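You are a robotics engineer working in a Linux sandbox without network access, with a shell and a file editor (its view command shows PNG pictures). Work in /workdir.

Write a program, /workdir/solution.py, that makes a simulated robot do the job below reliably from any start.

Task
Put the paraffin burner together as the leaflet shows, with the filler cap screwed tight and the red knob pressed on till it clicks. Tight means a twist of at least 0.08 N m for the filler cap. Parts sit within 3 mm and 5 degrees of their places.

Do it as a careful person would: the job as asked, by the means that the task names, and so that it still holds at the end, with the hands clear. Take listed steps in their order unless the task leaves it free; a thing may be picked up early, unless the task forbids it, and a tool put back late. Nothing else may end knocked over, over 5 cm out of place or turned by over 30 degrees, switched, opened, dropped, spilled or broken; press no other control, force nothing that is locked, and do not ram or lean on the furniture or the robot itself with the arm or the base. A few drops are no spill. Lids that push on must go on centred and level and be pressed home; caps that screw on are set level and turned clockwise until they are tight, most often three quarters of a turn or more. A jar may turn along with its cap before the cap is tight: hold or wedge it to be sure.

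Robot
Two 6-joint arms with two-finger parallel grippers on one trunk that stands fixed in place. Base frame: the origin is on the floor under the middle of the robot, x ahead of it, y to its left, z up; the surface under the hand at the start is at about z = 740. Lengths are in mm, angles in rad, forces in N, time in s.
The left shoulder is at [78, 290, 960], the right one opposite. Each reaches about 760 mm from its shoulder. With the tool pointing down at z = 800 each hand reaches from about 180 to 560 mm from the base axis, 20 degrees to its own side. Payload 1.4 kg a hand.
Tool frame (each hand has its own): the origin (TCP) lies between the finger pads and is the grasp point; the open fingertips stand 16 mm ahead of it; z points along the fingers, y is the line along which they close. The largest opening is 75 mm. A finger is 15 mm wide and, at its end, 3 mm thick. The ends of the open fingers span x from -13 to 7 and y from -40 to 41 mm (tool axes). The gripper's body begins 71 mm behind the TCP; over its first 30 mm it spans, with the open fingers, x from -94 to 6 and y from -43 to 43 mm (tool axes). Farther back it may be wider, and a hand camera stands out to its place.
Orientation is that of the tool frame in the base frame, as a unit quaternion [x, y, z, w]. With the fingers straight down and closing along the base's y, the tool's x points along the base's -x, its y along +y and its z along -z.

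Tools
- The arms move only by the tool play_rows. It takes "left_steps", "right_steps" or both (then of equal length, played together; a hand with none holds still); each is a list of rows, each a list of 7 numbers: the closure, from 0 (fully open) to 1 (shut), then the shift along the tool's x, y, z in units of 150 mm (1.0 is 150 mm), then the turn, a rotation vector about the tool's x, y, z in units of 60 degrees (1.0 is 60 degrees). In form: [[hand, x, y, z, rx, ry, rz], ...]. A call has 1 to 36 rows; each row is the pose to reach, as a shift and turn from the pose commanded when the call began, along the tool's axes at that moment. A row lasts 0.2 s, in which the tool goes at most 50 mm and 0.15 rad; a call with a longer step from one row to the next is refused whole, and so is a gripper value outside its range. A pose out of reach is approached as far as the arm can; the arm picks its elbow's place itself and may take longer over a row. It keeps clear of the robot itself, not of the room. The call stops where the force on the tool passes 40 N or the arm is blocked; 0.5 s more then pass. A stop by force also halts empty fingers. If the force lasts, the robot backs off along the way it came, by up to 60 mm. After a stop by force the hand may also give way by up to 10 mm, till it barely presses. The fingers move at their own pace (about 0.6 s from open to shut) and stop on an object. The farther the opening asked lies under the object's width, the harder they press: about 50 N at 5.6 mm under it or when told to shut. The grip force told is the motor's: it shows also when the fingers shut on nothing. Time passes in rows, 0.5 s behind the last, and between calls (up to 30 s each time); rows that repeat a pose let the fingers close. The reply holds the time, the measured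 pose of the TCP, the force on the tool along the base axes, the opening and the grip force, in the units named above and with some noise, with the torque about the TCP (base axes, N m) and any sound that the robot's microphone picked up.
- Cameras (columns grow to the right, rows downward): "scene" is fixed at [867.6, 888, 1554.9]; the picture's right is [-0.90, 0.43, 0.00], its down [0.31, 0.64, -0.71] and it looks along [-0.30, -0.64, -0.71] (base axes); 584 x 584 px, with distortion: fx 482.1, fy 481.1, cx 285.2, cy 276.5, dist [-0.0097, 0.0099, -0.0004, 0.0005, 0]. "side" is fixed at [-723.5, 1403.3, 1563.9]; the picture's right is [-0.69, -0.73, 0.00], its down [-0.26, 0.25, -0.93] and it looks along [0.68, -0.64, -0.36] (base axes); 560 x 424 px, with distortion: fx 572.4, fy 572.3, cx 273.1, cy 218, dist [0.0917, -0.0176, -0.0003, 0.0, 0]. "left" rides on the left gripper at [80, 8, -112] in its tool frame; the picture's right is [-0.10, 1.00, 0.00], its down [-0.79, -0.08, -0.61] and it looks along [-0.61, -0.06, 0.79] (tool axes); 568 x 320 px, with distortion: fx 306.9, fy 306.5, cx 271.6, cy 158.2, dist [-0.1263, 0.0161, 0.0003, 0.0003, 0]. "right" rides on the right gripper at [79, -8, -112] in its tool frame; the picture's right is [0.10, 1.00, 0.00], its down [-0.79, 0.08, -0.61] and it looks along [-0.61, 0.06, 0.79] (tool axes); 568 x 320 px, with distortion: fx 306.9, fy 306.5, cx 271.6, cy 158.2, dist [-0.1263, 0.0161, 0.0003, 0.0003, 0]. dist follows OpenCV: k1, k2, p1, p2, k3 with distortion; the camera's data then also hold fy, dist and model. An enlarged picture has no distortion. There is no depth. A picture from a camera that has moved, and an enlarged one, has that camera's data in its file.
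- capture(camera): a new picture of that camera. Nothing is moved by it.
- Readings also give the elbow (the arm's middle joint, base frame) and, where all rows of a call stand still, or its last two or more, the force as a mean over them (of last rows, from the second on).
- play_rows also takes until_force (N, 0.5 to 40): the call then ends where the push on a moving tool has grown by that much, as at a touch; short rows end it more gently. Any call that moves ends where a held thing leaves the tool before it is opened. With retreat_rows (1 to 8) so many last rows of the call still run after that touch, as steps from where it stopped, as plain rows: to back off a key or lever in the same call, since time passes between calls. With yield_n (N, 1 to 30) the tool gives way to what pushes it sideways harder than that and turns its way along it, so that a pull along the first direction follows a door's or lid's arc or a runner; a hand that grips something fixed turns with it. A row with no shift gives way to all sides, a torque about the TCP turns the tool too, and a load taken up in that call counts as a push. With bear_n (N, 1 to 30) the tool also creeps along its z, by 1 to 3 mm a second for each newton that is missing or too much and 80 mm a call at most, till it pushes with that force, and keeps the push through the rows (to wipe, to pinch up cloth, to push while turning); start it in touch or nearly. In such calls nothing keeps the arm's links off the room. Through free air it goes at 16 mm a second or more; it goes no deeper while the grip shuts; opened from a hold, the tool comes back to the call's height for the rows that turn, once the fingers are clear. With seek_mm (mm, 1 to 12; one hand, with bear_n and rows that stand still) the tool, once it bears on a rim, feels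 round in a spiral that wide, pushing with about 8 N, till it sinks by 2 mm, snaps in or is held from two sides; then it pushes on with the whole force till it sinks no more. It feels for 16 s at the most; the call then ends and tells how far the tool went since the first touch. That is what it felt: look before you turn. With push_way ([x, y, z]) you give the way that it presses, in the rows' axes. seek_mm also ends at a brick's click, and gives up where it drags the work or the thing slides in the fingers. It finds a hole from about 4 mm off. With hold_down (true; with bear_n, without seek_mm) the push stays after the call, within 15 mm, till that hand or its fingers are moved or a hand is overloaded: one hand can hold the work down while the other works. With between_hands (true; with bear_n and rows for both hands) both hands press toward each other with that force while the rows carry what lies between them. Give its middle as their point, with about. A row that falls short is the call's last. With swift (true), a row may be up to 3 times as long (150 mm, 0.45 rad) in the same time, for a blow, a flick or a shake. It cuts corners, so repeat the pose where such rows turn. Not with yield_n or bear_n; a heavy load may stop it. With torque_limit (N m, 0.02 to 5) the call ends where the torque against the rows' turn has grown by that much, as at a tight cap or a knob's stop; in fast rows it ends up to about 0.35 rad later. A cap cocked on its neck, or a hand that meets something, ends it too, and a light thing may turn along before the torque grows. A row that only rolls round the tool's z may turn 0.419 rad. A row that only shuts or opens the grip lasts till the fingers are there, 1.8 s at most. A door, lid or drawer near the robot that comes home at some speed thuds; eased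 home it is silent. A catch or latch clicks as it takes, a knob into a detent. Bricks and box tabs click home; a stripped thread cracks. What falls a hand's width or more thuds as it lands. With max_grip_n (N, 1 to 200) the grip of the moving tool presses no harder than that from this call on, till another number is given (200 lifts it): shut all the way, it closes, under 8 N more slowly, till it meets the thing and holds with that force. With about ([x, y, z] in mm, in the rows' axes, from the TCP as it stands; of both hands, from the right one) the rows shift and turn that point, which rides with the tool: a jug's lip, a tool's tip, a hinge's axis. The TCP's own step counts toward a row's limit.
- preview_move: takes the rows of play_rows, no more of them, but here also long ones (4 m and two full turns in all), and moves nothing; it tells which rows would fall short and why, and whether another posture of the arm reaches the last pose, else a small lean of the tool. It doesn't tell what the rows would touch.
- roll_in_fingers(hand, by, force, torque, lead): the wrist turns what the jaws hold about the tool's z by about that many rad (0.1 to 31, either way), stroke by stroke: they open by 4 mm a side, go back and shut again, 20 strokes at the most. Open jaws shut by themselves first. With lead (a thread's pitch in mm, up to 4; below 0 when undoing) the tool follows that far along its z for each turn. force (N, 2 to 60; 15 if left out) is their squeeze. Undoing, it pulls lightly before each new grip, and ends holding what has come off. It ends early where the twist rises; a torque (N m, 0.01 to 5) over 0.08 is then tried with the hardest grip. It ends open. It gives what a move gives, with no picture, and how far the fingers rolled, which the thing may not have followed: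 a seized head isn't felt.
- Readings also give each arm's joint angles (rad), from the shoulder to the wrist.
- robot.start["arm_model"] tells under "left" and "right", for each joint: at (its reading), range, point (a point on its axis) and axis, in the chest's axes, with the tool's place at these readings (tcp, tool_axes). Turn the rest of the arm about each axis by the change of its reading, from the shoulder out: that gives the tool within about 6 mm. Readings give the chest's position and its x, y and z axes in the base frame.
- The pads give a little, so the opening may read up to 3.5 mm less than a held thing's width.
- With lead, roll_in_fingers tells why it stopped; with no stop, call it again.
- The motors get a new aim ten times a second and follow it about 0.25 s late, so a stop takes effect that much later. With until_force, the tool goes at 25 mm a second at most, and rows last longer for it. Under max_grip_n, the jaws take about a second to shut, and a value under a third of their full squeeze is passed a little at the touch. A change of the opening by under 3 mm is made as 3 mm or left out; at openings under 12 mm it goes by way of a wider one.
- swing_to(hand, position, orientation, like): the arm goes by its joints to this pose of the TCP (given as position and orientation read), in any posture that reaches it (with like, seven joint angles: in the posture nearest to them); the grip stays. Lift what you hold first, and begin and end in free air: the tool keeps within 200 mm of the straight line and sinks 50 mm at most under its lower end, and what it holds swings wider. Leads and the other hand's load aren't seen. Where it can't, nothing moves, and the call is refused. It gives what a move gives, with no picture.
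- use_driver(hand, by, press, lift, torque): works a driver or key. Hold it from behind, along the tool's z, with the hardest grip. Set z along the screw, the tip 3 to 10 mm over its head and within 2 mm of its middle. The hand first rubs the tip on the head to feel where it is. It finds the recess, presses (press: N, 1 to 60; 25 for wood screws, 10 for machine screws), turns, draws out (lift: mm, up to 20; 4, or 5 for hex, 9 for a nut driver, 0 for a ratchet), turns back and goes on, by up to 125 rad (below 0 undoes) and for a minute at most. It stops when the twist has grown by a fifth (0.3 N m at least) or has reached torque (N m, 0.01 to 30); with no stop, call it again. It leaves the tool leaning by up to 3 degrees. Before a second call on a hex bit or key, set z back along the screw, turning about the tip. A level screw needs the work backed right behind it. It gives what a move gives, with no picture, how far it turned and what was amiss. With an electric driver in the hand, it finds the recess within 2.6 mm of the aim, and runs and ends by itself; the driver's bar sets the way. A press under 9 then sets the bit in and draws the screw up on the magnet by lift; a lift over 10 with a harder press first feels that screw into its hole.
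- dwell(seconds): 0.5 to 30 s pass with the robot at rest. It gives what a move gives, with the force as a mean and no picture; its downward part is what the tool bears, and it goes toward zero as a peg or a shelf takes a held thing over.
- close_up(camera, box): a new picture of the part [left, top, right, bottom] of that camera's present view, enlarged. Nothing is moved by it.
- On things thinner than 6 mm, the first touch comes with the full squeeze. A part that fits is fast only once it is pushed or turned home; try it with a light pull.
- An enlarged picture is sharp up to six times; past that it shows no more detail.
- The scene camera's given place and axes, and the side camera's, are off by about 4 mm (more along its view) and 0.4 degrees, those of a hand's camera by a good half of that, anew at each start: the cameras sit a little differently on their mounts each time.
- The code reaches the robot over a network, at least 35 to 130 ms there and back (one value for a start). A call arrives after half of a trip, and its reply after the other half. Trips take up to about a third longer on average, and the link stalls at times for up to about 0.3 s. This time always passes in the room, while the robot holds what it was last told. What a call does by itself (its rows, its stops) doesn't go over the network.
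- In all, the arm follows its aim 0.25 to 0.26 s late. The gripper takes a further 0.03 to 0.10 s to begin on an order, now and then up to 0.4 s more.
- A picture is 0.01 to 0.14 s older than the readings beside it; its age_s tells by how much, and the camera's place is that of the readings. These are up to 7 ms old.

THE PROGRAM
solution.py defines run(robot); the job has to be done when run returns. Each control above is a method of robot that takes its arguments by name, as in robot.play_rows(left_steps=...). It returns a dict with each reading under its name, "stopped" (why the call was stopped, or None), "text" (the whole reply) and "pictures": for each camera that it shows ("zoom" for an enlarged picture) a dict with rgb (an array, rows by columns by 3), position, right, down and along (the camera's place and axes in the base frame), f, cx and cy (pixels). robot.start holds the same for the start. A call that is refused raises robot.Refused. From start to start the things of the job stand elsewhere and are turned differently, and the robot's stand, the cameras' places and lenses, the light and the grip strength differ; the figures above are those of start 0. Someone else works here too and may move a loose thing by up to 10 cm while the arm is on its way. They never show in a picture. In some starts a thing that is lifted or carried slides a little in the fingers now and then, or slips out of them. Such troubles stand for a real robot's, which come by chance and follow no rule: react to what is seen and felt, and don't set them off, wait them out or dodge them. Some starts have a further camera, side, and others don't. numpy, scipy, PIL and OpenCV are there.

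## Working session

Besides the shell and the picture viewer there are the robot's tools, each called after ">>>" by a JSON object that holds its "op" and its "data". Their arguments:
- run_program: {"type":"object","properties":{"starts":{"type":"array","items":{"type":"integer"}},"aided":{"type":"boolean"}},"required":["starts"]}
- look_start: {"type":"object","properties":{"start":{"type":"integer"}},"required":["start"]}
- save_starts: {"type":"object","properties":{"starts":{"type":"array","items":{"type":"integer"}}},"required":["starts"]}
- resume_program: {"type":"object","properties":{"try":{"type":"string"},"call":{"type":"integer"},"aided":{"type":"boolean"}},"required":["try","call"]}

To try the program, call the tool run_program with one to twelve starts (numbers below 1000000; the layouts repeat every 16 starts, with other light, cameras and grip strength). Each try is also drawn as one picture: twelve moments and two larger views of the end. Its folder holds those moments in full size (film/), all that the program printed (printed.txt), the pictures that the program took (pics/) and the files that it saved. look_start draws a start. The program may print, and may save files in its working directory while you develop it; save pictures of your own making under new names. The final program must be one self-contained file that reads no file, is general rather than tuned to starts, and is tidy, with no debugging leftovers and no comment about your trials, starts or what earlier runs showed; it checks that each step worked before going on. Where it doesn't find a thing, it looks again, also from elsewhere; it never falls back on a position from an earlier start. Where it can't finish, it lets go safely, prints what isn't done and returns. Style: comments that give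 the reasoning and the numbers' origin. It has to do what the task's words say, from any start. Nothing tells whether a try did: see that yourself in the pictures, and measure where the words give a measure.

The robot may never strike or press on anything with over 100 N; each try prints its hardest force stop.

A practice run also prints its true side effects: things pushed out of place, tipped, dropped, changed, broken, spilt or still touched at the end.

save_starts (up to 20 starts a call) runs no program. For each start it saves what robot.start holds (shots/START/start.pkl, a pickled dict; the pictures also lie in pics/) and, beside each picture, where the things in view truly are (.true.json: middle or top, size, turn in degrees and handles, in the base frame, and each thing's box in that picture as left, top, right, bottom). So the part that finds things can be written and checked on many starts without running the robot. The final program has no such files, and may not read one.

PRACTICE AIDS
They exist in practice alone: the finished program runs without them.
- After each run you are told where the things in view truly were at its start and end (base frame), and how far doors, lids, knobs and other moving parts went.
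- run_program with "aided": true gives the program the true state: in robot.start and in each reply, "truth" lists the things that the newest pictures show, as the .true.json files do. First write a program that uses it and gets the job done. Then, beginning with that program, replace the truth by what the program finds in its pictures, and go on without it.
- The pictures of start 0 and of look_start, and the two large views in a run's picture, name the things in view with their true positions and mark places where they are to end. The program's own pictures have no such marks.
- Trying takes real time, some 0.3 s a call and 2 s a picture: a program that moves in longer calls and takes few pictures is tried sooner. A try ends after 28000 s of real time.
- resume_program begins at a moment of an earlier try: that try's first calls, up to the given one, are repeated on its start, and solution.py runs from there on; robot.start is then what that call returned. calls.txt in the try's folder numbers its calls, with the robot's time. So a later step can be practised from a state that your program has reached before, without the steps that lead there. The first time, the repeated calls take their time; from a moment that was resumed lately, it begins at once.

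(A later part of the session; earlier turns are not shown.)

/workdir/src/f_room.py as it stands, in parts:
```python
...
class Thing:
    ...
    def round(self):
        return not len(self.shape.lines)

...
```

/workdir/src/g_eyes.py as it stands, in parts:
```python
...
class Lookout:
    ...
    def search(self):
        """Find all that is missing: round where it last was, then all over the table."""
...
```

>>> {"op": "run_program", "data": {"starts": [177,178,179,180,181,182,183,184,185,186,187,188]}}

```text
start 177: the program ran to its end; ended at 2393 s after 988 calls; force stops 0; side effects: none; picture: runs/037_start177/film.png
truly, at the start (base frame, mm): paraffin burner tank middle [436.0, 219.0, 791.0], turned -52.0 degrees; burner wick middle [482.0, -118.0, 762.0], turned 156.0 degrees; burner collar middle [329.0, -26.0, 758.0], turned 84.0 degrees; narrow flame tube middle [392.0, -211.0, 773.0], turned -111.0 degrees; wide flame tube middle [627.0, 216.0, 780.0], turned 158.0 degrees; burner jacket middle [629.0, -431.0, 780.0], turned -62.0 degrees; flame spreader middle [756.0, -305.0, 754.0], turned -106.0 degrees; burner leg middle [442.0, -326.0, 819.0], turned -61.0 degrees; burner leg middle [466.0, -370.0, 819.0], turned -61.0 degrees; burner leg middle [491.0, -414.0, 819.0], turned -61.0 degrees; pot stand middle [653.0, 494.0, 753.0], turned 143.0 degrees; filler cap middle [430.0, -1.0, 749.0], turned 88.0 degrees; wick knob middle [528.0, -56.0, 749.0], turned -115.0 degrees; leg holder middle [466.0, -370.0, 756.0], turned -61.0 degrees
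truly, at the end (base frame, mm): paraffin burner tank middle [434.0, 216.0, 791.0], turned -55.0 degrees; burner wick middle [434.0, 216.0, 817.0], turned -173.0 degrees; burner collar middle [435.0, 216.0, 813.0], turned 120.0 degrees; narrow flame tube middle [435.0, 215.0, 868.0], turned -69.0 degrees; wide flame tube middle [434.0, 216.0, 863.0], turned 154.0 degrees; burner jacket middle [435.0, 215.0, 857.0], turned 50.0 degrees; flame spreader middle [434.0, 215.0, 905.0], turned -48.0 degrees; burner leg middle [495.0, 259.0, 865.0], turned 29.0 degrees; burner leg middle [441.0, 142.0, 864.0], turned -1.0 degrees; burner leg middle [367.0, 247.0, 864.0], turned 15.0 degrees; pot stand middle [435.0, 216.0, 933.0], turned -175.0 degrees; filler cap middle [384.0, 180.0, 806.0], turned 107.0 degrees; wick knob middle [491.0, 190.0, 811.0], turned -119.0 degrees; leg holder middle [464.0, -368.0, 756.0], turned -61.0 degrees
At the knob: the knob isn't where it was.
The burner is put together.

start 178: the program ran to its end; ended at 2400 s after 1000 calls; force stops 0; side effects: none; picture: runs/037_start178/film.png
truly, at the start (base frame, mm): paraffin burner tank middle [503.0, 260.0, 791.0], turned -82.0 degrees; burner wick middle [517.0, -58.0, 762.0], turned 91.0 degrees; burner collar middle [280.0, -26.0, 758.0], turned 19.0 degrees; narrow flame tube middle [621.0, -186.0, 773.0], turned -85.0 degrees; wide flame tube middle [318.0, 357.0, 780.0], turned -165.0 degrees; burner jacket middle [269.0, 243.0, 780.0], turned -6.0 degrees; flame spreader middle [335.0, 138.0, 754.0], turned -174.0 degrees; burner leg middle [454.0, -82.0, 819.0], turned -90.0 degrees; burner leg middle [454.0, -132.0, 819.0], turned -90.0 degrees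; burner leg middle [454.0, -182.0, 819.0], turned -90.0 degrees; pot stand middle [405.0, 540.0, 753.0], turned 174.0 degrees; filler cap middle [521.0, 52.0, 749.0], turned -94.0 degrees; wick knob middle [341.0, 233.0, 749.0], turned -79.0 degrees; leg holder middle [454.0, -132.0, 756.0], turned -90.0 degrees
truly, at the end (base frame, mm): paraffin burner tank middle [503.0, 260.0, 791.0], turned -82.0 degrees; burner wick middle [503.0, 261.0, 817.0], turned -175.0 degrees; burner collar middle [502.0, 261.0, 813.0], turned 72.0 degrees; narrow flame tube middle [503.0, 260.0, 868.0], turned -18.0 degrees; wide flame tube middle [502.0, 261.0, 863.0], turned 162.0 degrees; burner jacket middle [503.0, 262.0, 857.0], turned 49.0 degrees; flame spreader middle [503.0, 261.0, 905.0], turned -149.0 degrees; burner leg middle [576.0, 270.0, 864.0], turned -49.0 degrees; burner leg middle [475.0, 191.0, 864.0], turned -56.0 degrees; burner leg middle [457.0, 319.0, 865.0], turned -35.0 degrees; pot stand middle [503.0, 261.0, 933.0], turned 158.0 degrees; filler cap middle [441.0, 252.0, 806.0], turned -73.0 degrees; wick knob middle [541.0, 211.0, 811.0], turned -76.0 degrees; leg holder middle [454.0, -129.0, 756.0], turned -90.0 degrees
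The burner is put together.

start 179: the program ran to its end; ended at 2167 s after 878 calls; force stops 0; side effects: none; picture: runs/037_start179/film.png
truly, at the start (base frame, mm): paraffin burner tank middle [303.0, 526.0, 791.0], turned 34.0 degrees; burner wick middle [594.0, 398.0, 762.0], turned 129.0 degrees; burner collar middle [196.0, 275.0, 758.0], turned -118.0 degrees; narrow flame tube middle [752.0, 389.0, 773.0], turned 50.0 degrees; wide flame tube middle [7.0, 533.0, 780.0], turned -4.0 degrees; burner jacket middle [477.0, 395.0, 780.0], turned 11.0 degrees; flame spreader middle [395.0, 37.0, 754.0], turned -87.0 degrees; burner leg middle [549.0, 200.0, 819.0], turned -51.0 degrees; burner leg middle [581.0, 162.0, 819.0], turned -51.0 degrees; burner leg middle [613.0, 123.0, 819.0], turned -51.0 degrees; pot stand middle [102.0, 791.0, 753.0], turned 10.0 degrees; filler cap middle [87.0, 459.0, 749.0], turned -98.0 degrees; wick knob middle [243.0, 380.0, 749.0], turned 20.0 degrees; leg holder middle [581.0, 162.0, 756.0], turned -51.0 degrees; burner leaflet middle [540.0, 669.0, 873.0], turned -41.0 degrees
truly, at the end (base frame, mm): paraffin burner tank middle [304.0, 526.0, 791.0], turned 34.0 degrees; burner wick middle [304.0, 526.0, 817.0], turned 146.0 degrees; burner collar middle [304.0, 526.0, 813.0], turned -141.0 degrees; narrow flame tube middle [304.0, 526.0, 868.0], turned 56.0 degrees; wide flame tube middle [305.0, 526.0, 863.0], turned -51.0 degrees; burner jacket middle [305.0, 527.0, 857.0], turned 42.0 degrees; flame spreader middle [304.0, 526.0, 905.0], turned -4.0 degrees; burner leg middle [378.0, 531.0, 864.0], turned -2.0 degrees; burner leg middle [263.0, 588.0, 864.0], turned 22.0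 degrees; burner leg middle [271.0, 460.0, 864.0], turned -10.0 degrees; pot stand middle [303.0, 526.0, 933.0], turned -86.0 degrees; filler cap middle [338.0, 475.0, 806.0], turned -135.0 degrees; wick knob middle [331.0, 582.0, 811.0], turned 14.0 degrees; burner leaflet middle [540.0, 669.0, 873.0], turned -41.0 degrees
At the pot stand: the pot stand isn't where it was.
The burner is put together.

start 180: the program ran to its end; ended at 2480 s after 991 calls; force stops 0; side effects: none; picture: runs/037_start180/film.png
truly, at the start (base frame, mm): paraffin burner tank middle [453.0, 192.0, 791.0], turned 94.0 degrees; burner wick middle [277.0, 138.0, 762.0], turned -116.0 degrees; burner collar middle [656.0, 153.0, 758.0], turned -77.0 degrees; narrow flame tube middle [463.0, 42.0, 773.0], turned 164.0 degrees; wide flame tube middle [598.0, 242.0, 780.0], turned -106.0 degrees; burner jacket middle [646.0, -56.0, 780.0], turned -71.0 degrees; flame spreader middle [306.0, -86.0, 754.0], turned 123.0 degrees; burner leg middle [567.0, -169.0, 819.0], turned -123.0 degrees; burner leg middle [540.0, -211.0, 819.0], turned -123.0 degrees; burner leg middle [513.0, -253.0, 819.0], turned -123.0 degrees; pot stand middle [477.0, 501.0, 753.0], turned 77.0 degrees; filler cap middle [316.0, 232.0, 749.0], turned -26.0 degrees; wick knob middle [403.0, 359.0, 749.0], turned 175.0 degrees; leg holder middle [540.0, -211.0, 756.0], turned -123.0 degrees
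truly, at the end (base frame, mm): paraffin burner tank middle [454.0, 192.0, 791.0], turned 94.0 degrees; burner wick middle [454.0, 192.0, 817.0], turned -95.0 degrees; burner collar middle [454.0, 193.0, 813.0], turned -117.0 degrees; narrow flame tube middle [454.0, 192.0, 868.0], turned -180.0 degrees; wide flame tube middle [454.0, 193.0, 863.0], turned -117.0 degrees; burner jacket middle [454.0, 193.0, 857.0], turned -27.0 degrees; flame spreader middle [454.0, 191.0, 905.0], turned 166.0 degrees; burner leg middle [486.0, 259.0, 864.0], turned -99.0 degrees; burner leg middle [380.0, 186.0, 864.0], turned -75.0 degrees; burner leg middle [495.0, 130.0, 864.0], turned -99.0 degrees; pot stand middle [454.0, 192.0, 933.0], turned -26.0 degrees; filler cap middle [516.0, 196.0, 806.0], turned -9.0 degrees; wick knob middle [419.0, 243.0, 811.0], turned 156.0 degrees; leg holder middle [537.0, -209.0, 756.0], turned -121.0 degrees
At the filler cap: no hand could take the filler cap where it was.
The burner is put together.

start 181: the program ran to its end; ended at 2485 s after 1071 calls; force stops 0; side effects: none; picture: runs/037_start181/film.png
truly, at the start (base frame, mm): paraffin burner tank middle [574.0, 258.0, 791.0], turned 67.0 degrees; burner wick middle [628.0, 13.0, 762.0], turned 125.0 degrees; burner collar middle [693.0, -194.0, 758.0], turned -112.0 degrees; narrow flame tube middle [569.0, 106.0, 773.0], turned -179.0 degrees; wide flame tube middle [366.0, 188.0, 780.0], turned 155.0 degrees; burner jacket middle [775.0, -47.0, 780.0], turned -35.0 degrees; flame spreader middle [335.0, -56.0, 754.0], turned 119.0 degrees; burner leg middle [523.0, -212.0, 819.0], turned -102.0 degrees; burner leg middle [513.0, -261.0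, 819.0], turned -102.0 degrees; burner leg middle [502.0, -310.0, 819.0], turned -102.0 degrees; pot stand middle [494.0, 598.0, 753.0], turned 154.0 degrees; filler cap middle [399.0, 395.0, 749.0], turned -62.0 degrees; wick knob middle [450.0, 42.0, 749.0], turned 72.0 degrees; leg holder middle [513.0, -261.0, 756.0], turned -102.0 degrees
truly, at the end (base frame, mm): paraffin burner tank middle [574.0, 259.0, 791.0], turned 67.0 degrees; burner wick middle [574.0, 258.0, 817.0], turned 150.0 degrees; burner collar middle [574.0, 258.0, 813.0], turned -49.0 degrees; narrow flame tube middle [574.0, 259.0, 868.0], turned -163.0 degrees; wide flame tube middle [575.0, 259.0, 863.0], turned 171.0 degrees; burner jacket middle [573.0, 258.0, 857.0], turned 15.0 degrees; flame spreader middle [573.0, 259.0, 905.0], turned 168.0 degrees; burner leg middle [633.0, 303.0, 864.0], turned -84.0 degrees; burner leg middle [506.0, 287.0, 864.0], turned -56.0 degrees; burner leg middle [583.0, 185.0, 864.0], turned -57.0 degrees; pot stand middle [574.0, 259.0, 933.0], turned -173.0 degrees; filler cap middle [631.0, 235.0, 806.0], turned -85.0 degrees; wick knob middle [566.0, 320.0, 811.0], turned 109.0 degrees; leg holder middle [508.0, -255.0, 756.0], turned -103.0 degrees
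At the collar: the collar isn't where it was.
At the jacket: the right hand can't reach [769. -69. 815.].
The burner is put together.

start 182: the program ran to its end; ended at 2188 s after 966 calls; force stops 0; side effects: none; picture: runs/037_start182/film.png
truly, at the start (base frame, mm): paraffin burner tank middle [570.0, 270.0, 791.0], turned -90.0 degrees; burner wick middle [541.0, 95.0, 762.0], turned 83.0 degrees; burner collar middle [372.0, 53.0, 758.0], turned 122.0 degrees; narrow flame tube middle [503.0, -161.0, 773.0], turned 116.0 degrees; wide flame tube middle [404.0, 325.0, 780.0], turned 32.0 degrees; burner jacket middle [399.0, 166.0, 780.0], turned -163.0 degrees; flame spreader middle [483.0, -88.0, 754.0], turned -118.0 degrees; burner leg middle [607.0, -72.0, 819.0], turned -70.0 degrees; burner leg middle [624.0, -119.0, 819.0], turned -70.0 degrees; burner leg middle [642.0, -166.0, 819.0], turned -70.0 degrees; pot stand middle [526.0, 622.0, 753.0], turned 30.0 degrees; filler cap middle [341.0, 451.0, 749.0], turned 144.0 degrees; wick knob middle [539.0, 428.0, 749.0], turned 114.0 degrees; leg holder middle [624.0, -119.0, 756.0], turned -70.0 degrees
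truly, at the end (base frame, mm): paraffin burner tank middle [570.0, 270.0, 791.0], turned -91.0 degrees; burner wick middle [570.0, 270.0, 817.0], turned 87.0 degrees; burner collar middle [571.0, 270.0, 813.0], turned 168.0 degrees; narrow flame tube middle [571.0, 270.0, 868.0], turned 158.0 degrees; wide flame tube middle [571.0, 270.0, 863.0], turned 33.0 degrees; burner jacket middle [571.0, 271.0, 857.0], turned -145.0 degrees; flame spreader middle [571.0, 269.0, 905.0], turned -81.0 degrees; burner leg middle [644.0, 269.0, 864.0], turned -38.0 degrees; burner leg middle [532.0, 206.0, 864.0], turned -39.0 degrees; burner leg middle [534.0, 334.0, 864.0], turned 5.0 degrees; pot stand middle [570.0, 270.0, 933.0], turned 29.0 degrees; filler cap middle [508.0, 271.0, 806.0], turned 110.0 degrees; wick knob middle [600.0, 216.0, 811.0], turned 89.0 degrees
At the wide tube: the wide tube isn't where it was.
The burner is put together.

start 183: the program ran to its end; ended at 2203 s after 1019 calls; force stops 0; side effects: none; picture: runs/037_start183/film.png
truly, at the start (base frame, mm): paraffin burner tank middle [571.0, 139.0, 791.0], turned -3.0 degrees; burner wick middle [667.0, -34.0, 762.0], turned 138.0 degrees; burner collar middle [573.0, -77.0, 758.0], turned 69.0 degrees; narrow flame tube middle [628.0, -198.0, 773.0], turned -48.0 degrees; wide flame tube middle [553.0, 301.0, 780.0], turned 158.0 degrees; burner jacket middle [424.0, -386.0, 780.0], turned -134.0 degrees; flame spreader middle [444.0, -78.0, 754.0], turned 30.0 degrees; burner leg middle [457.0, -176.0, 819.0], turned -112.0 degrees; burner leg middle [438.0, -222.0, 819.0], turned -112.0 degrees; burner leg middle [420.0, -269.0, 819.0], turned -112.0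 degrees; pot stand middle [482.0, 492.0, 753.0], turned -137.0 degrees; filler cap middle [406.0, 11.0, 749.0], turned -140.0 degrees; wick knob middle [442.0, 277.0, 749.0], turned -11.0 degrees; leg holder middle [438.0, -222.0, 756.0], turned -112.0 degrees
truly, at the end (base frame, mm): paraffin burner tank middle [571.0, 139.0, 791.0], turned -4.0 degrees; burner wick middle [571.0, 139.0, 817.0], turned 170.0 degrees; burner collar middle [570.0, 139.0, 813.0], turned 87.0 degrees; narrow flame tube middle [570.0, 138.0, 868.0], turned -47.0 degrees; wide flame tube middle [571.0, 140.0, 863.0], turned 140.0 degrees; burner jacket middle [570.0, 140.0, 857.0], turned -65.0 degrees; flame spreader middle [570.0, 139.0, 905.0], turned 56.0 degrees; burner leg middle [632.0, 97.0, 864.0], turned -81.0 degrees; burner leg middle [576.0, 213.0, 864.0], turned -49.0 degrees; burner leg middle [504.0, 106.0, 864.0], turned -73.0 degrees; pot stand middle [571.0, 138.0, 933.0], turned 116.0 degrees; filler cap middle [566.0, 77.0, 806.0], turned -125.0 degrees; wick knob middle [626.0, 166.0, 811.0], turned -8.0 degrees; leg holder middle [435.0, -218.0, 756.0], turned -111.0 degrees
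The burner is put together.

start 184: the program ran to its end; ended at 1265 s after 466 calls; force stops 1, the hardest at 42 N; side effects: ps collar is still touched; picture: runs/037_start184/film.png
truly, at the start (base frame, mm): paraffin burner tank middle [531.0, 112.0, 791.0], turned -83.0 degrees; burner wick middle [607.0, -133.0, 762.0], turned 73.0 degrees; burner collar middle [715.0, -237.0, 758.0], turned 39.0 degrees; narrow flame tube middle [611.0, -300.0, 773.0], turned 30.0 degrees; wide flame tube middle [370.0, 276.0, 780.0], turned -160.0 degrees; burner jacket middle [483.0, -71.0, 780.0], turned -108.0 degrees; flame spreader middle [257.0, -188.0, 754.0], turned 50.0 degrees; burner leg middle [473.0, -205.0, 819.0], turned -102.0 degrees; burner leg middle [462.0, -254.0, 819.0], turned -102.0 degrees; burner leg middle [452.0, -303.0, 819.0], turned -102.0 degrees; pot stand middle [548.0, 536.0, 753.0], turned 68.0 degrees; filler cap middle [367.0, 38.0, 749.0], turned 11.0 degrees; wick knob middle [377.0, 344.0, 749.0], turned 46.0 degrees; leg holder middle [462.0, -254.0, 756.0], turned -102.0 degrees
truly, at the end (base frame, mm): paraffin burner tank middle [528.0, 103.0, 791.0], turned -84.0 degrees; burner wick middle [296.0, -327.0, 1022.0], turned 76.0 degrees; burner collar middle [303.0, -328.0, 1028.0], turned 41.0 degrees; narrow flame tube middle [611.0, -300.0, 773.0], turned 30.0 degrees; wide flame tube middle [370.0, 270.0, 780.0], turned -161.0 degrees; burner jacket middle [483.0, -71.0, 780.0], turned -108.0 degrees; flame spreader middle [257.0, -188.0, 754.0], turned 50.0 degrees; burner leg middle [473.0, -205.0, 819.0], turned -102.0 degrees; burner leg middle [462.0, -254.0, 819.0], turned -102.0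 degrees; burner leg middle [452.0, -303.0, 819.0], turned -102.0 degrees; pot stand middle [548.0, 536.0, 753.0], turned 68.0 degrees; filler cap middle [466.0, 96.0, 806.0], turned -5.0 degrees; wick knob middle [564.0, 53.0, 811.0], turned 56.0 degrees; leg holder middle [462.0, -254.0, 756.0], turned -102.0 degrees
At the collar: the collar won't go into its place.
At the collar: there is no way to bring the collar to its place.
At the collar: there is no way to bring the collar to its place.
At the collar: there is no way to bring the collar to its place.
At the collar: there is no way to bring the collar to its place.
At the collar: there is no way to bring the collar to its place.
At the collar: there is no way to bring the collar to its place.
At the collar: there is no way to bring the collar to its place.
At the collar: there is no way to bring the collar to its place.
At the collar: there is no way to bring the collar to its place.
At the collar: there is no way to bring the collar to its place.
Not in place: collar, narrow tube, wide tube, jacket, spreader, leg, leg, leg, pot stand.

start 185: the program ran to its end; ended at 2708 s after 1164 calls; force stops 0; side effects: none; picture: runs/037_start185/film.png
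truly, at the start (base frame, mm): paraffin burner tank middle [568.0, 281.0, 791.0], turned -95.0 degrees; burner wick middle [331.0, 119.0, 762.0], turned -77.0 degrees; burner collar middle [763.0, -175.0, 758.0], turned -142.0 degrees; narrow flame tube middle [459.0, 139.0, 773.0], turned -6.0 degrees; wide flame tube middle [517.0, 474.0, 780.0], turned -17.0 degrees; burner jacket middle [688.0, -79.0, 780.0], turned 3.0 degrees; flame spreader middle [534.0, 128.0, 754.0], turned -112.0 degrees; burner leg middle [455.0, -96.0, 819.0], turned -72.0 degrees; burner leg middle [470.0, -144.0, 819.0], turned -72.0 degrees; burner leg middle [485.0, -192.0, 819.0], turned -72.0 degrees; pot stand middle [404.0, 695.0, 753.0], turned -50.0 degrees; filler cap middle [420.0, 335.0, 749.0], turned 37.0 degrees; wick knob middle [412.0, 209.0, 749.0], turned 137.0 degrees; leg holder middle [470.0, -144.0, 756.0], turned -72.0 degrees
truly, at the end (base frame, mm): paraffin burner tank middle [568.0, 281.0, 791.0], turned -96.0 degrees; burner wick middle [568.0, 281.0, 817.0], turned -46.0 degrees; burner collar middle [567.0, 280.0, 813.0], turned -101.0 degrees; narrow flame tube middle [568.0, 281.0, 868.0], turned 10.0 degrees; wide flame tube middle [567.0, 281.0, 863.0], turned -30.0 degrees; burner jacket middle [567.0, 281.0, 857.0], turned 62.0 degrees; flame spreader middle [568.0, 282.0, 905.0], turned -100.0 degrees; burner leg middle [642.0, 273.0, 864.0], turned -30.0 degrees; burner leg middle [538.0, 349.0, 864.0], turned -19.0 degrees; burner leg middle [525.0, 221.0, 864.0], turned -32.0 degrees; pot stand middle [568.0, 281.0, 933.0], turned -96.0 degrees; filler cap middle [506.0, 287.0, 806.0], turned 28.0 degrees; wick knob middle [593.0, 224.0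, 811.0], turned 156.0 degrees; leg holder middle [468.0, -139.0, 756.0], turned -72.0 degrees
At the collar: the collar isn't where it was.
At the collar: the left arm was stopped on its way: stopped in row 9 (left hand): the held thing left the tool; the commanded pose is now the measured one.
At the collar: the collar slipped out of the fingers.
At the spreader: the spreader won't go into its place.
At the pot stand: the left arm was stopped on its way: stopped in row 23 (left hand): the held thing left the tool; the commanded pose is now the measured one.
At the pot stand: the pot stand slipped out of the fingers.
The burner is put together.

start 186: the program ran to its end; ended at 2212 s after 963 calls; force stops 0; side effects: none; picture: runs/037_start186/film.png
truly, at the start (base frame, mm): paraffin burner tank middle [495.0, 324.0, 791.0], turned -98.0 degrees; burner wick middle [397.0, 161.0, 762.0], turned 64.0 degrees; burner collar middle [330.0, 45.0, 758.0], turned -58.0 degrees; narrow flame tube middle [515.0, 86.0, 773.0], turned -37.0 degrees; wide flame tube middle [327.0, 256.0, 780.0], turned 134.0 degrees; burner jacket middle [669.0, -140.0, 780.0], turned 135.0 degrees; flame spreader middle [632.0, -268.0, 754.0], turned 67.0 degrees; burner leg middle [461.0, -112.0, 819.0], turned -61.0 degrees; burner leg middle [485.0, -156.0, 819.0], turned -61.0 degrees; burner leg middle [509.0, -199.0, 819.0], turned -61.0 degrees; pot stand middle [353.0, 586.0, 753.0], turned -154.0 degrees; filler cap middle [547.0, 164.0, 749.0], turned 2.0 degrees; wick knob middle [519.0, 491.0, 749.0], turned -134.0 degrees; leg holder middle [485.0, -156.0, 756.0], turned -61.0 degrees
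truly, at the end (base frame, mm): paraffin burner tank middle [495.0, 325.0, 791.0], turned -98.0 degrees; burner wick middle [496.0, 324.0, 817.0], turned 90.0 degrees; burner collar middle [496.0, 325.0, 813.0], turned -26.0 degrees; narrow flame tube middle [496.0, 325.0, 868.0], turned -7.0 degrees; wide flame tube middle [496.0, 325.0, 863.0], turned 162.0 degrees; burner jacket middle [496.0, 325.0, 857.0], turned -118.0 degrees; flame spreader middle [496.0, 325.0, 905.0], turned 166.0 degrees; burner leg middle [569.0, 314.0, 864.0], turned -12.0 degrees; burner leg middle [468.0, 393.0, 864.0], turned 1.0 degrees; burner leg middle [450.0, 266.0, 864.0], turned -16.0 degrees; pot stand middle [497.0, 325.0, 933.0], turned 142.0 degrees; filler cap middle [434.0, 334.0, 806.0], turned 39.0 degrees; wick knob middle [518.0, 267.0, 811.0], turned -162.0 degrees; leg holder middle [484.0, -153.0, 756.0], turned -61.0 degrees
The burner is put together.

start 187: the program ran to its end; ended at 2437 s after 994 calls; force stops 0; side effects: none; picture: runs/037_start187/film.png
truly, at the start (base frame, mm): paraffin burner tank middle [525.0, 197.0, 791.0], turned 113.0 degrees; burner wick middle [603.0, -13.0, 762.0], turned -132.0 degrees; burner collar middle [247.0, 289.0, 758.0], turned -56.0 degrees; narrow flame tube middle [527.0, -229.0, 773.0], turned -132.0 degrees; wide flame tube middle [644.0, 530.0, 780.0], turned -61.0 degrees; burner jacket middle [554.0, -157.0, 780.0], turned -85.0 degrees; flame spreader middle [363.0, -83.0, 754.0], turned 19.0 degrees; burner leg middle [457.0, -49.0, 819.0], turned -91.0 degrees; burner leg middle [456.0, -99.0, 819.0], turned -91.0 degrees; burner leg middle [455.0, -148.0, 819.0],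 turned -91.0 degrees; pot stand middle [367.0, 573.0, 753.0], turned 162.0 degrees; filler cap middle [533.0, 357.0, 749.0], turned -96.0 degrees; wick knob middle [354.0, 260.0, 749.0], turned 100.0 degrees
truly, at the end (base frame, mm): paraffin burner tank middle [526.0, 198.0, 791.0], turned 113.0 degrees; burner wick middle [525.0, 198.0, 817.0], turned -138.0 degrees; burner collar middle [525.0, 198.0, 813.0], turned -6.0 degrees; narrow flame tube middle [526.0, 198.0, 868.0], turned -94.0 degrees; wide flame tube middle [525.0, 198.0, 863.0], turned -95.0 degrees; burner jacket middle [526.0, 198.0, 857.0], turned -82.0 degrees; flame spreader middle [526.0, 198.0, 905.0], turned 71.0 degrees; burner leg middle [585.0, 153.0, 864.0], turned -67.0 degrees; burner leg middle [535.0, 271.0, 864.0], turned -51.0 degrees; burner leg middle [458.0, 169.0, 864.0], turned -61.0 degrees; pot stand middle [527.0, 198.0, 933.0], turned 113.0 degrees; filler cap middle [583.0, 222.0, 806.0], turned -97.0 degrees; wick knob middle [477.0, 235.0, 811.0], turned 98.0 degrees; leg holder middle [456.0, -94.0, 756.0], turned -92.0 degrees
At the wick: the wick isn't where it was.
The burner is put together.

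start 188: the program ran to its end; ended at 2144 s after 959 calls; force stops 0; side effects: none; picture: runs/037_start188/film.png
truly, at the start (base frame, mm): paraffin burner tank middle [551.0, 160.0, 791.0], turned -88.0 degrees; burner wick middle [549.0, -336.0, 762.0], turned 97.0 degrees; burner collar middle [490.0, -66.0, 758.0], turned 60.0 degrees; narrow flame tube middle [577.0, -223.0, 773.0], turned 113.0 degrees; wide flame tube middle [687.0, 358.0, 780.0], turned -87.0 degrees; burner jacket middle [615.0, -78.0, 780.0], turned 51.0 degrees; flame spreader middle [460.0, 25.0, 754.0], turned 156.0 degrees; burner leg middle [452.0, -171.0, 819.0], turned -64.0 degrees; burner leg middle [474.0, -216.0, 819.0], turned -64.0 degrees; burner leg middle [496.0, -261.0, 819.0], turned -64.0 degrees; pot stand middle [563.0, 612.0, 753.0], turned 158.0 degrees; filler cap middle [431.0, 416.0, 749.0], turned 40.0 degrees; wick knob middle [377.0, 183.0, 749.0], turned -173.0 degrees; leg holder middle [474.0, -216.0, 756.0], turned -64.0 degrees
truly, at the end (base frame, mm): paraffin burner tank middle [551.0, 160.0, 791.0], turned -88.0 degrees; burner wick middle [552.0, 159.0, 817.0], turned 129.0 degrees; burner collar middle [551.0, 160.0, 813.0], turned 84.0 degrees; narrow flame tube middle [551.0, 160.0, 868.0], turned -151.0 degrees; wide flame tube middle [552.0, 160.0, 863.0], turned -110.0 degrees; burner jacket middle [551.0, 159.0, 857.0], turned 54.0 degrees; flame spreader middle [552.0, 160.0, 905.0], turned 175.0 degrees; burner leg middle [625.0, 162.0, 864.0], turned -27.0 degrees; burner leg middle [516.0, 94.0, 864.0], turned -36.0 degrees; burner leg middle [512.0, 222.0, 864.0], turned -35.0 degrees; pot stand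 middle [552.0, 160.0, 933.0], turned 152.0 degrees; filler cap middle [489.0, 157.0, 806.0], turned 4.0 degrees; wick knob middle [584.0, 107.0, 811.0], turned -172.0 degrees; leg holder middle [471.0, -215.0, 756.0], turned -65.0 degrees
The burner is put together.
```

```bash
cd /workdir && ls runs/037_start184/pics | grep png | tail -75 | tr '\n' ' '; echo; tail -150 runs/037_start184/calls.txt | awk '{printf "%s:%s:%s ", $1,$2,substr($4,1,2)}'; cat pics.py
```

```text
183_zoom.png 184_zoom.png 191_zoom.png 192_zoom.png 193_zoom.png 200_zoom.png 201_zoom.png 202_zoom.png 205_zoom.png 206_zoom.png 207_zoom.png 214_zoom.png 215_zoom.png 216_zoom.png 217_zoom.png 223_zoom.png 229_zoom.png 234_zoom.png 236_zoom.png 237_zoom.png 338_zoom.png 340_zoom.png 341_zoom.png 342_zoom.png 343_zoom.png 344_zoom.png 348_zoom.png 349_right.png 350_zoom.png 352_zoom.png 355_zoom.png 359_zoom.png 364_zoom.png 365_zoom.png 366_zoom.png 370_zoom.png 371_zoom.png 372_zoom.png 373_zoom.png 375_zoom.png 376_zoom.png 377_zoom.png 378_zoom.png 395_zoom.png 396_zoom.png 397_zoom.png 398_zoom.png 403_zoom.png 404_zoom.png 405_zoom.png 408_zoom.png 409_right.png 411_zoom.png 414_zoom.png 419_zoom.png 423_zoom.png 424_zoom.png 427_zoom.png 428_zoom.png 431_zoom.png 432_zoom.png 466_zoom.png 467_zoom.png 468_zoom.png 469_zoom.png 493_zoom.png 495_zoom.png 498_zoom.png 500_zoom.png 502_zoom.png 504_zoom.png 506_zoom.png 508_zoom.png 510_zoom.png 512_zoom.png 
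317:762.5:pl 318:762.5:cl 319:768.3:pl 320:776.7:pl 321:781.1:pl 322:781.2:cl 323:781.2:cl 324:781.7:cl 325:785.5:pl 326:788.7:pl 327:791.9:pl 328:791.9:cl 329:792.0:cl 330:792.5:cl 331:792.6:cl 332:796.3:pl 333:796.4:cl 334:796.5:cl 335:796.9:cl 336:797.0:cl 337:800.8:pl 338:803.9:pl 339:807.1:pl 340:810.3:pl 341:813.5:pl 342:814.5:pl 343:815.2:pl 344:816.0:pl 345:816.8:pl 346:824.0:pl 347:825.0:pl 348:825.7:pl 349:826.7:pl 350:827.7:pl 351:828.5:pl 352:828.5:cl 353:828.6:cl 354:829.2:cl 355:829.3:cl 356:830.7:pl 357:832.0:pl 358:833.6:pl 359:838.5:pl 360:838.5:cl 361:839.4:cl 362:839.7:cl 363:845.4:pl 364:851.8:pl 365:851.9:cl 366:852.1:ca 367:857.0:pl 368:857.1:cl 369:861.2:pl 370:864.4:pl 371:864.5:cl 372:866.5:pl 373:868.1:pl 374:873.9:pl 375:873.9:cl 376:879.7:pl 377:887.9:pl 378:892.3:pl 379:892.3:cl 380:892.6:cl 381:896.2:pl 382:899.4:pl 383:899.5:cl 384:899.8:cl 385:903.3:pl 386:906.5:pl 387:906.7:cl 388:907.0:cl 389:910.5:pl 390:913.7:pl 391:916.9:pl 392:917.9:pl 393:918.7:pl 394:919.5:pl 395:920.2:pl 396:921.0:pl 397:928.2:pl 398:929.2:pl 399:930.0:pl 400:937.2:pl 401:944.4:pl 402:951.9:pl 403:959.6:pl 404:966.8:pl 405:974.6:pl 406:981.8:pl 407:989.0:pl 408:996.8:pl 409:998.0:pl 410:1005.1:pl 411:1012.4:pl 412:1019.5:pl 413:1026.8:pl 414:1034.0:pl 415:1041.2:pl 416:1048.4:pl 417:1055.6:pl 418:1062.8:pl 419:1062.9:cl 420:1063.0:cl 421:1063.5:cl 422:1063.5:cl 423:1072.8:pl 424:1074.2:pl 425:1075.0:pl 426:1082.3:pl 427:1089.5:pl 428:1096.9:pl 429:1104.5:pl 430:1112.3:pl 431:1113.1:pl 432:1120.9:pl 433:1122.1:pl 434:1123.3:pl 435:1131.1:pl 436:1135.8:pl 437:1143.7:pl 438:1145.3:pl 439:1153.1:pl 440:1154.5:pl 441:1162.8:pl 442:1165.8:pl 443:1176.6:pl 444:1176.7:cl 445:1185.1:pl 446:1185.1:cl 447:1193.3:pl 448:1193.4:cl 449:1201.2:pl 450:1201.3:cl 451:1209.0:pl 452:1209.0:cl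 453:1216.8:pl 454:1216.9:cl 455:1224.3:pl 456:1224.4:cl 457:1231.5:pl 458:1231.5:cl 459:1238.8:pl 460:1238.9:cl 461:1246.2:pl 462:1246.3:cl 463:1252.6:pl 464:1254.0:sw 465:1262.1:pl 466:1265.1:pl import cv2,glob,sys,numpy as np
run,a,b,n=sys.argv[1],int(sys.argv[2]),int(sys.argv[3]),int(sys.argv[4])
num=lambda f:int(f.split('/')[-1].split('_')[0])
fs=sorted(glob.glob('runs/%s/pics/*.png'%run),key=num)
if a<0: fs=fs[a:b or None]
else: fs=[f for f in fs if a<=num(f)<=b]
w=1536//n; ims=[]
for f in fs:
    im=cv2.resize(cv2.imread(f),(w,w*9//16),interpolation=cv2.INTER_AREA)[::-1,::-1].copy()
    im=(255*(im/255.)**.7).astype(np.uint8)
    cv2.putText(im,str(num(f)),(3,14),0,.5,(0,0,255),1); ims.append(im)
while len(ims)%n: ims.append(ims[0]*0)
cv2.imwrite('v/a.png',np.vstack([np.hstack(ims[i:i+n]) for i in range(0,len(ims),n)]))
```

View /workdir/runs/037_start184/film.png

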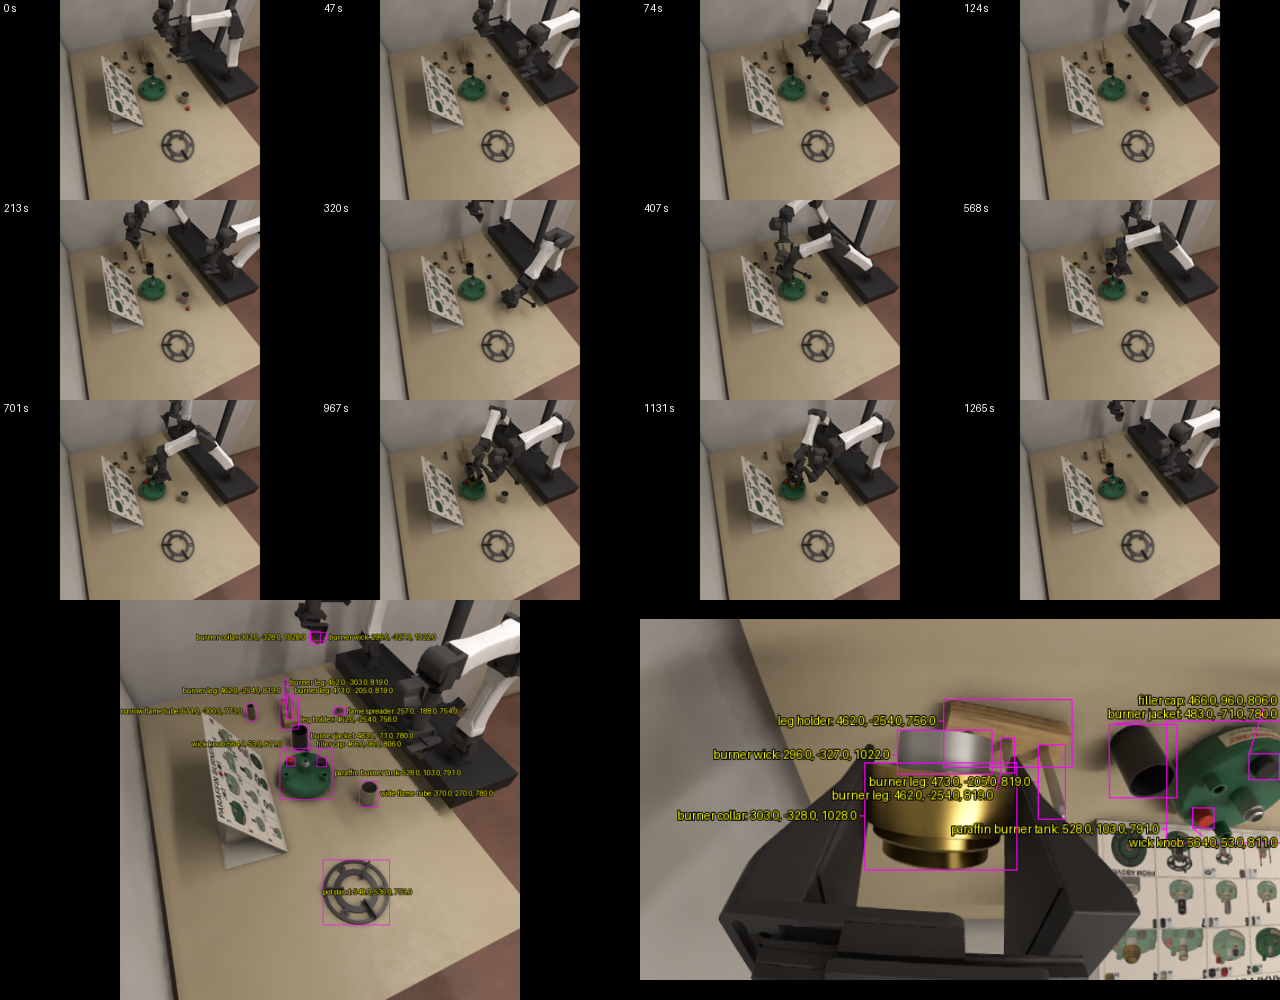

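```bash
cd /workdir && python3 pics.py 037_start184 411 495 3
```

```text
(no output)
```

View /workdir/v/a.png

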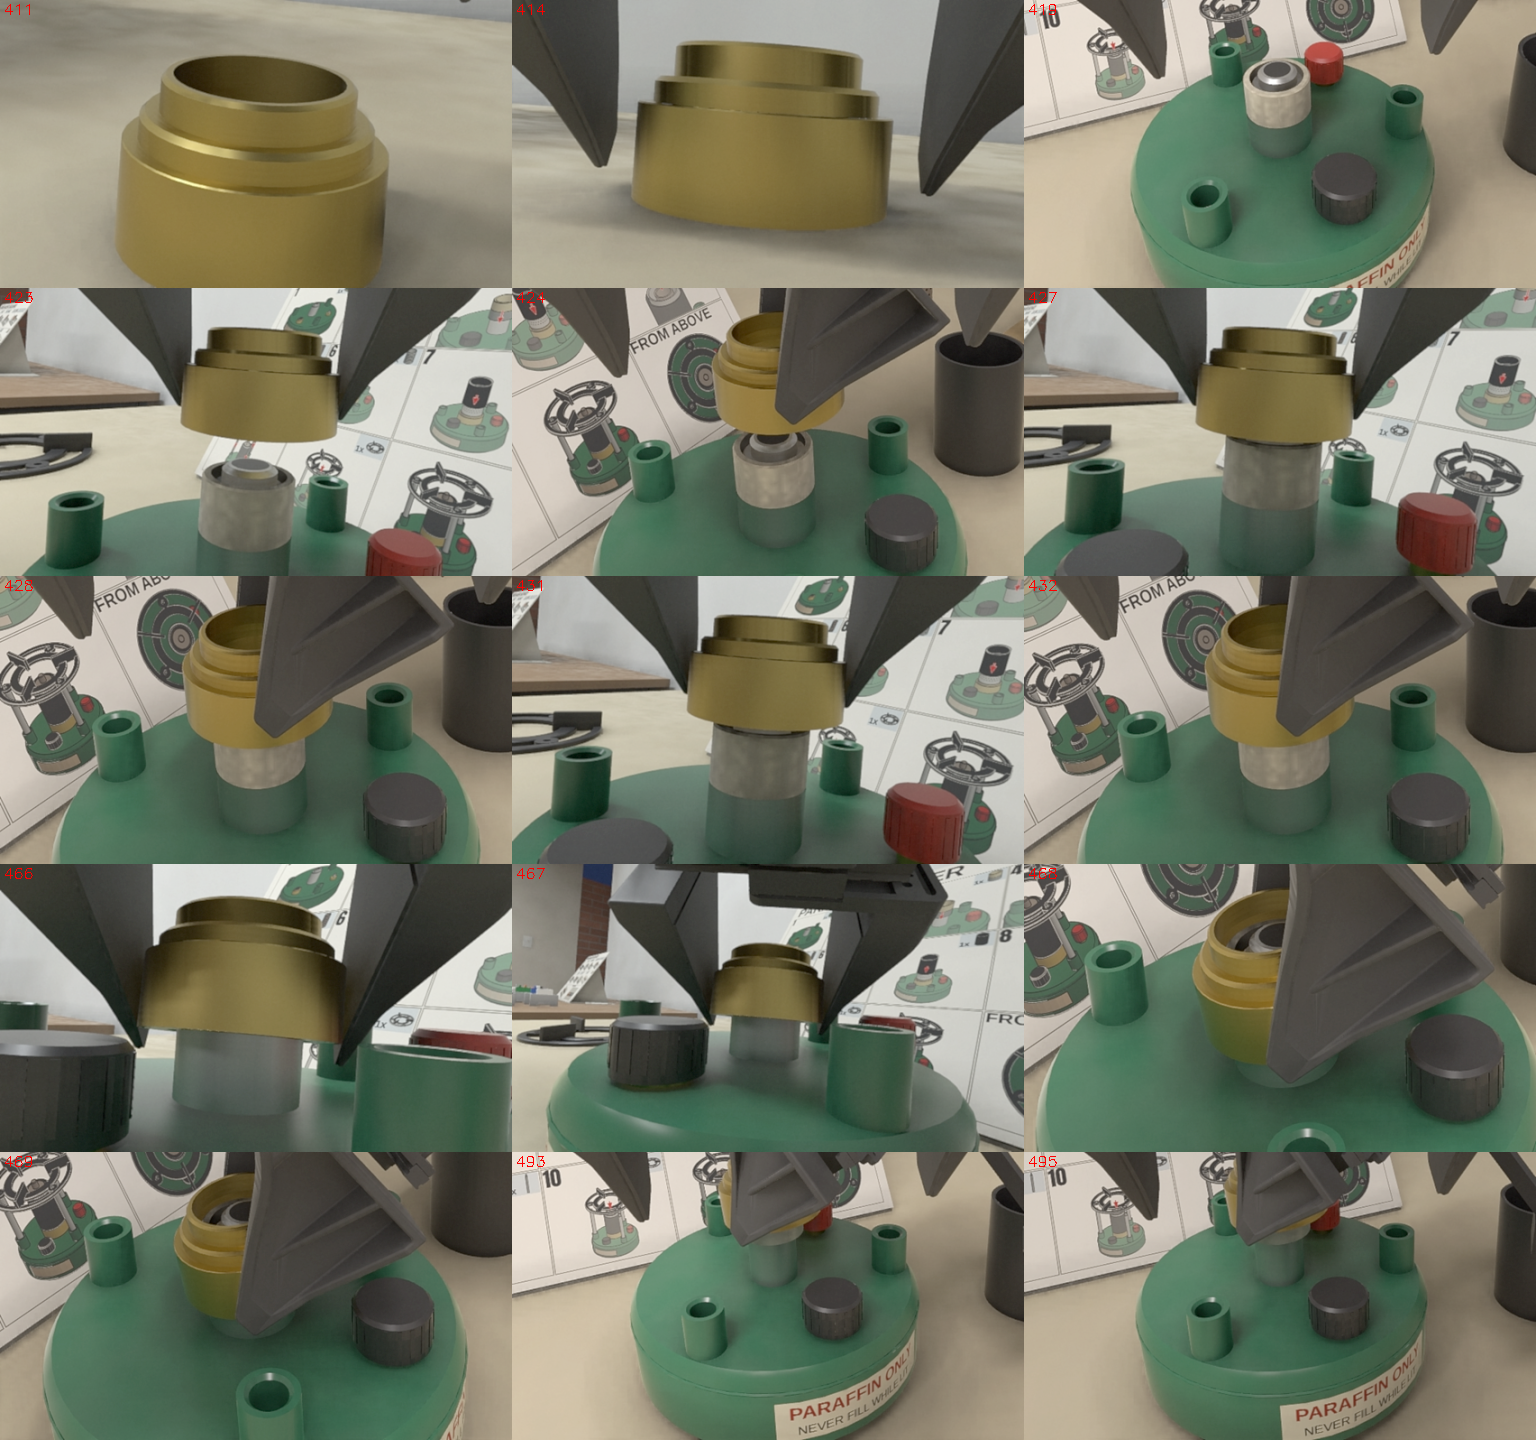

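```bash
cd /workdir && python3 - <<'E'
import glob,re,collections,numpy as np
D=collections.defaultdict(list)
for f in sorted(glob.glob('runs/0[23]*/log.txt')):
    if int(f[5:8])<21: continue
    cur=None
    for l in open(f):
        m=re.search(r'\] plan (.+?) ([\d.]+) (left|right) (-?[\d.]+) (direct|relay)',l)
        if m: cur=dict(name=m[1],pitch=round(float(m[4])),push=0,n=0,f=f[5:-8].replace('start',''),sight=False,cost=float(m[2])); continue
        if cur is None: continue
        if ' sight ' in l: cur['sight']=True
        m=re.search(r' at .* push ([\d.]+)',l)
        if m and cur['sight']: cur['push']=max(cur['push'],float(m[1])); cur['n']+=1
        if cur['sight'] and (' after ' in l or 'TROUBLE' in l or 'screw' in l):
            cur['bad']='TROUBLE' in l; D[cur['name'],cur['pitch']].append(cur); cur=None
for k in sorted(D):
    v=D[k]; p=[c['push'] for c in v]
    print(k,len(v),'push med %.0f max %.0f'%(np.median(p),max(p)),'>=7:',sum(x>=7 for x in p),'steps',int(np.median([c['n'] for c in v])),max(c['n'] for c in v),[c['f'] for c in v if c['bad']],[c['f'] for c in v if c['push']>=12][:4])
E
grep -n "plan collar" runs/035_start168/log.txt runs/02[56]*start1{36,52}/log.txt | cut -c1-160
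```

```text
('collar', -25) 2 push med 0 max 0 >=7: 0 steps 16 17 [] []
('collar', 0) 5 push med 0 max 4 >=7: 0 steps 14 26 [] []
('collar', 10) 8 push med 0 max 7 >=7: 1 steps 16 20 [] []
('collar', 20) 14 push med 0 max 1 >=7: 0 steps 15 26 [] []
('collar', 28) 6 push med 1 max 4 >=7: 0 steps 17 21 [] []
('collar', 44) 6 push med 0 max 12 >=7: 1 steps 17 32 [] ['026_151']
('collar', 52) 4 push med 4 max 7 >=7: 1 steps 25 36 [] []
('filler cap', -12) 2 push med 1 max 1 >=7: 0 steps 9 11 [] []
('filler cap', 0) 9 push med 1 max 1 >=7: 0 steps 9 13 [] []
('filler cap', 10) 22 push med 1 max 1 >=7: 0 steps 9 11 [] []
('filler cap', 20) 7 push med 1 max 1 >=7: 0 steps 10 10 [] []
('filler cap', 28) 6 push med 1 max 1 >=7: 0 steps 9 10 [] []
('filler cap', 44) 1 push med 0 max 0 >=7: 0 steps 7 7 [] []
('jacket', 10) 2 push med 0 max 0 >=7: 0 steps 20 21 [] []
('jacket', 20) 11 push med 0 max 1 >=7: 0 steps 19 28 [] []
('jacket', 28) 14 push med 0 max 1 >=7: 0 steps 18 25 [] []
('jacket', 52) 6 push med 0 max 4 >=7: 0 steps 25 38 [] []
('jacket', 60) 7 push med 1 max 1 >=7: 0 steps 26 35 [] []
('jacket', 68) 5 push med 0 max 1 >=7: 0 steps 25 27 [] []
('knob', -12) 2 push med 1 max 1 >=7: 0 steps 10 10 [] []
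('knob', 0) 8 push med 1 max 1 >=7: 0 steps 10 12 [] []
('knob', 10) 7 push med 1 max 1 >=7: 0 steps 10 13 [] []
('knob', 20) 11 push med 1 max 1 >=7: 0 steps 11 12 [] []
('knob', 28) 12 push med 1 max 1 >=7: 0 steps 11 12 [] []
('knob', 36) 7 push med 1 max 1 >=7: 0 steps 12 14 [] []
('leg', 10) 10 push med 0 max 1 >=7: 0 steps 9 13 [] []
('leg', 20) 10 push med 0 max 1 >=7: 0 steps 9 12 [] []
('leg', 28) 8 push med 1 max 18 >=7: 3 steps 12 26 ['025_131'] ['025_131', '032_18']
('leg', 36) 29 push med 1 max 24 >=7: 5 steps 11 33 ['026_153', '035_170'] ['026_139', '026_144', '026_152']
('leg', 44) 35 push med 0 max 7 >=7: 1 steps 11 18 [] []
('leg', 52) 33 push med 0 max 24 >=7: 1 steps 12 19 ['031_28'] ['032_41']
('leg', 60) 18 push med 0 max 1 >=7: 0 steps 11 16 [] []
('leg', 68) 4 push med 1 max 1 >=7: 0 steps 11 18 [] []
('narrow tube', 10) 11 push med 0 max 12 >=7: 1 steps 7 22 [] ['025_126']
('narrow tube', 20) 5 push med 0 max 0 >=7: 0 steps 4 5 [] []
('narrow tube', 36) 1 push med 1 max 1 >=7: 0 steps 10 10 [] []
('narrow tube', 44) 7 push med 0 max 0 >=7: 0 steps 8 11 [] []
('narrow tube', 52) 6 push med 0 max 1 >=7: 0 steps 8 9 [] []
('narrow tube', 60) 15 push med 0 max 7 >=7: 1 steps 9 18 [] []
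('pot stand', 0) 2 push med 0 max 1 >=7: 0 steps 7 9 [] []
('pot stand', 10) 8 push med 0 max 1 >=7: 0 steps 9 19 [] []
('pot stand', 20) 17 push med 0 max 1 >=7: 0 steps 8 18 [] []
('pot stand', 28) 9 push med 1 max 1 >=7: 0 steps 10 13 [] []
('pot stand', 36) 7 push med 1 max 1 >=7: 0 steps 11 24 ['025_127'] []
('pot stand', 44) 1 push med 0 max 0 >=7: 0 steps 4 4 [] []
('spreader', 0) 2 push med 0 max 0 >=7: 0 steps 9 10 [] []
('spreader', 10) 6 push med 0 max 0 >=7: 0 steps 5 9 [] []
('spreader', 20) 8 push med 0 max 1 >=7: 0 steps 6 12 [] []
('spreader', 28) 21 push med 0 max 12 >=7: 1 steps 8 19 [] ['032_41']
('spreader', 44) 2 push med 0 max 0 >=7: 0 steps 10 15 [] []
('spreader', 52) 6 push med 0 max 0 >=7: 0 steps 10 12 [] []
('wick', 0) 2 push med 0 max 0 >=7: 0 steps 11 13 [] []
('wick', 10) 6 push med 0 max 1 >=7: 0 steps 12 16 [] []
('wick', 20) 16 push med 0 max 0 >=7: 0 steps 12 15 [] []
('wick', 36) 2 push med 0 max 0 >=7: 0 steps 10 12 [] []
('wick', 44) 12 push med 0 max 0 >=7: 0 steps 12 16 [] []
('wick', 52) 8 push med 0 max 1 >=7: 0 steps 12 18 [] []
('wide tube', 10) 2 push med 0 max 0 >=7: 0 steps 8 10 [] []
('wide tube', 20) 12 push med 0 max 0 >=7: 0 steps 9 14 [] []
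('wide tube', 28) 19 push med 0 max 7 >=7: 2 steps 9 17 ['021_116'] []
('wide tube', 36) 6 push med 0 max 0 >=7: 0 steps 9 13 [] []
('wide tube', 44) 6 push med 0 max 1 >=7: 0 steps 11 12 [] []
runs/035_start168/log.txt:274:[  861|1317  164] plan collar 9.38 right 44.0 direct takes 4.54 mounts 2.33 direct 9.38
runs/026_start152/log.txt:262:[  824|1520  196] plan collar 9.9 right 52.0 direct takes 4.78 mounts 2.33 direct 9.9grep: runs/02[56]*start136/log.txt: No such file or directory
```

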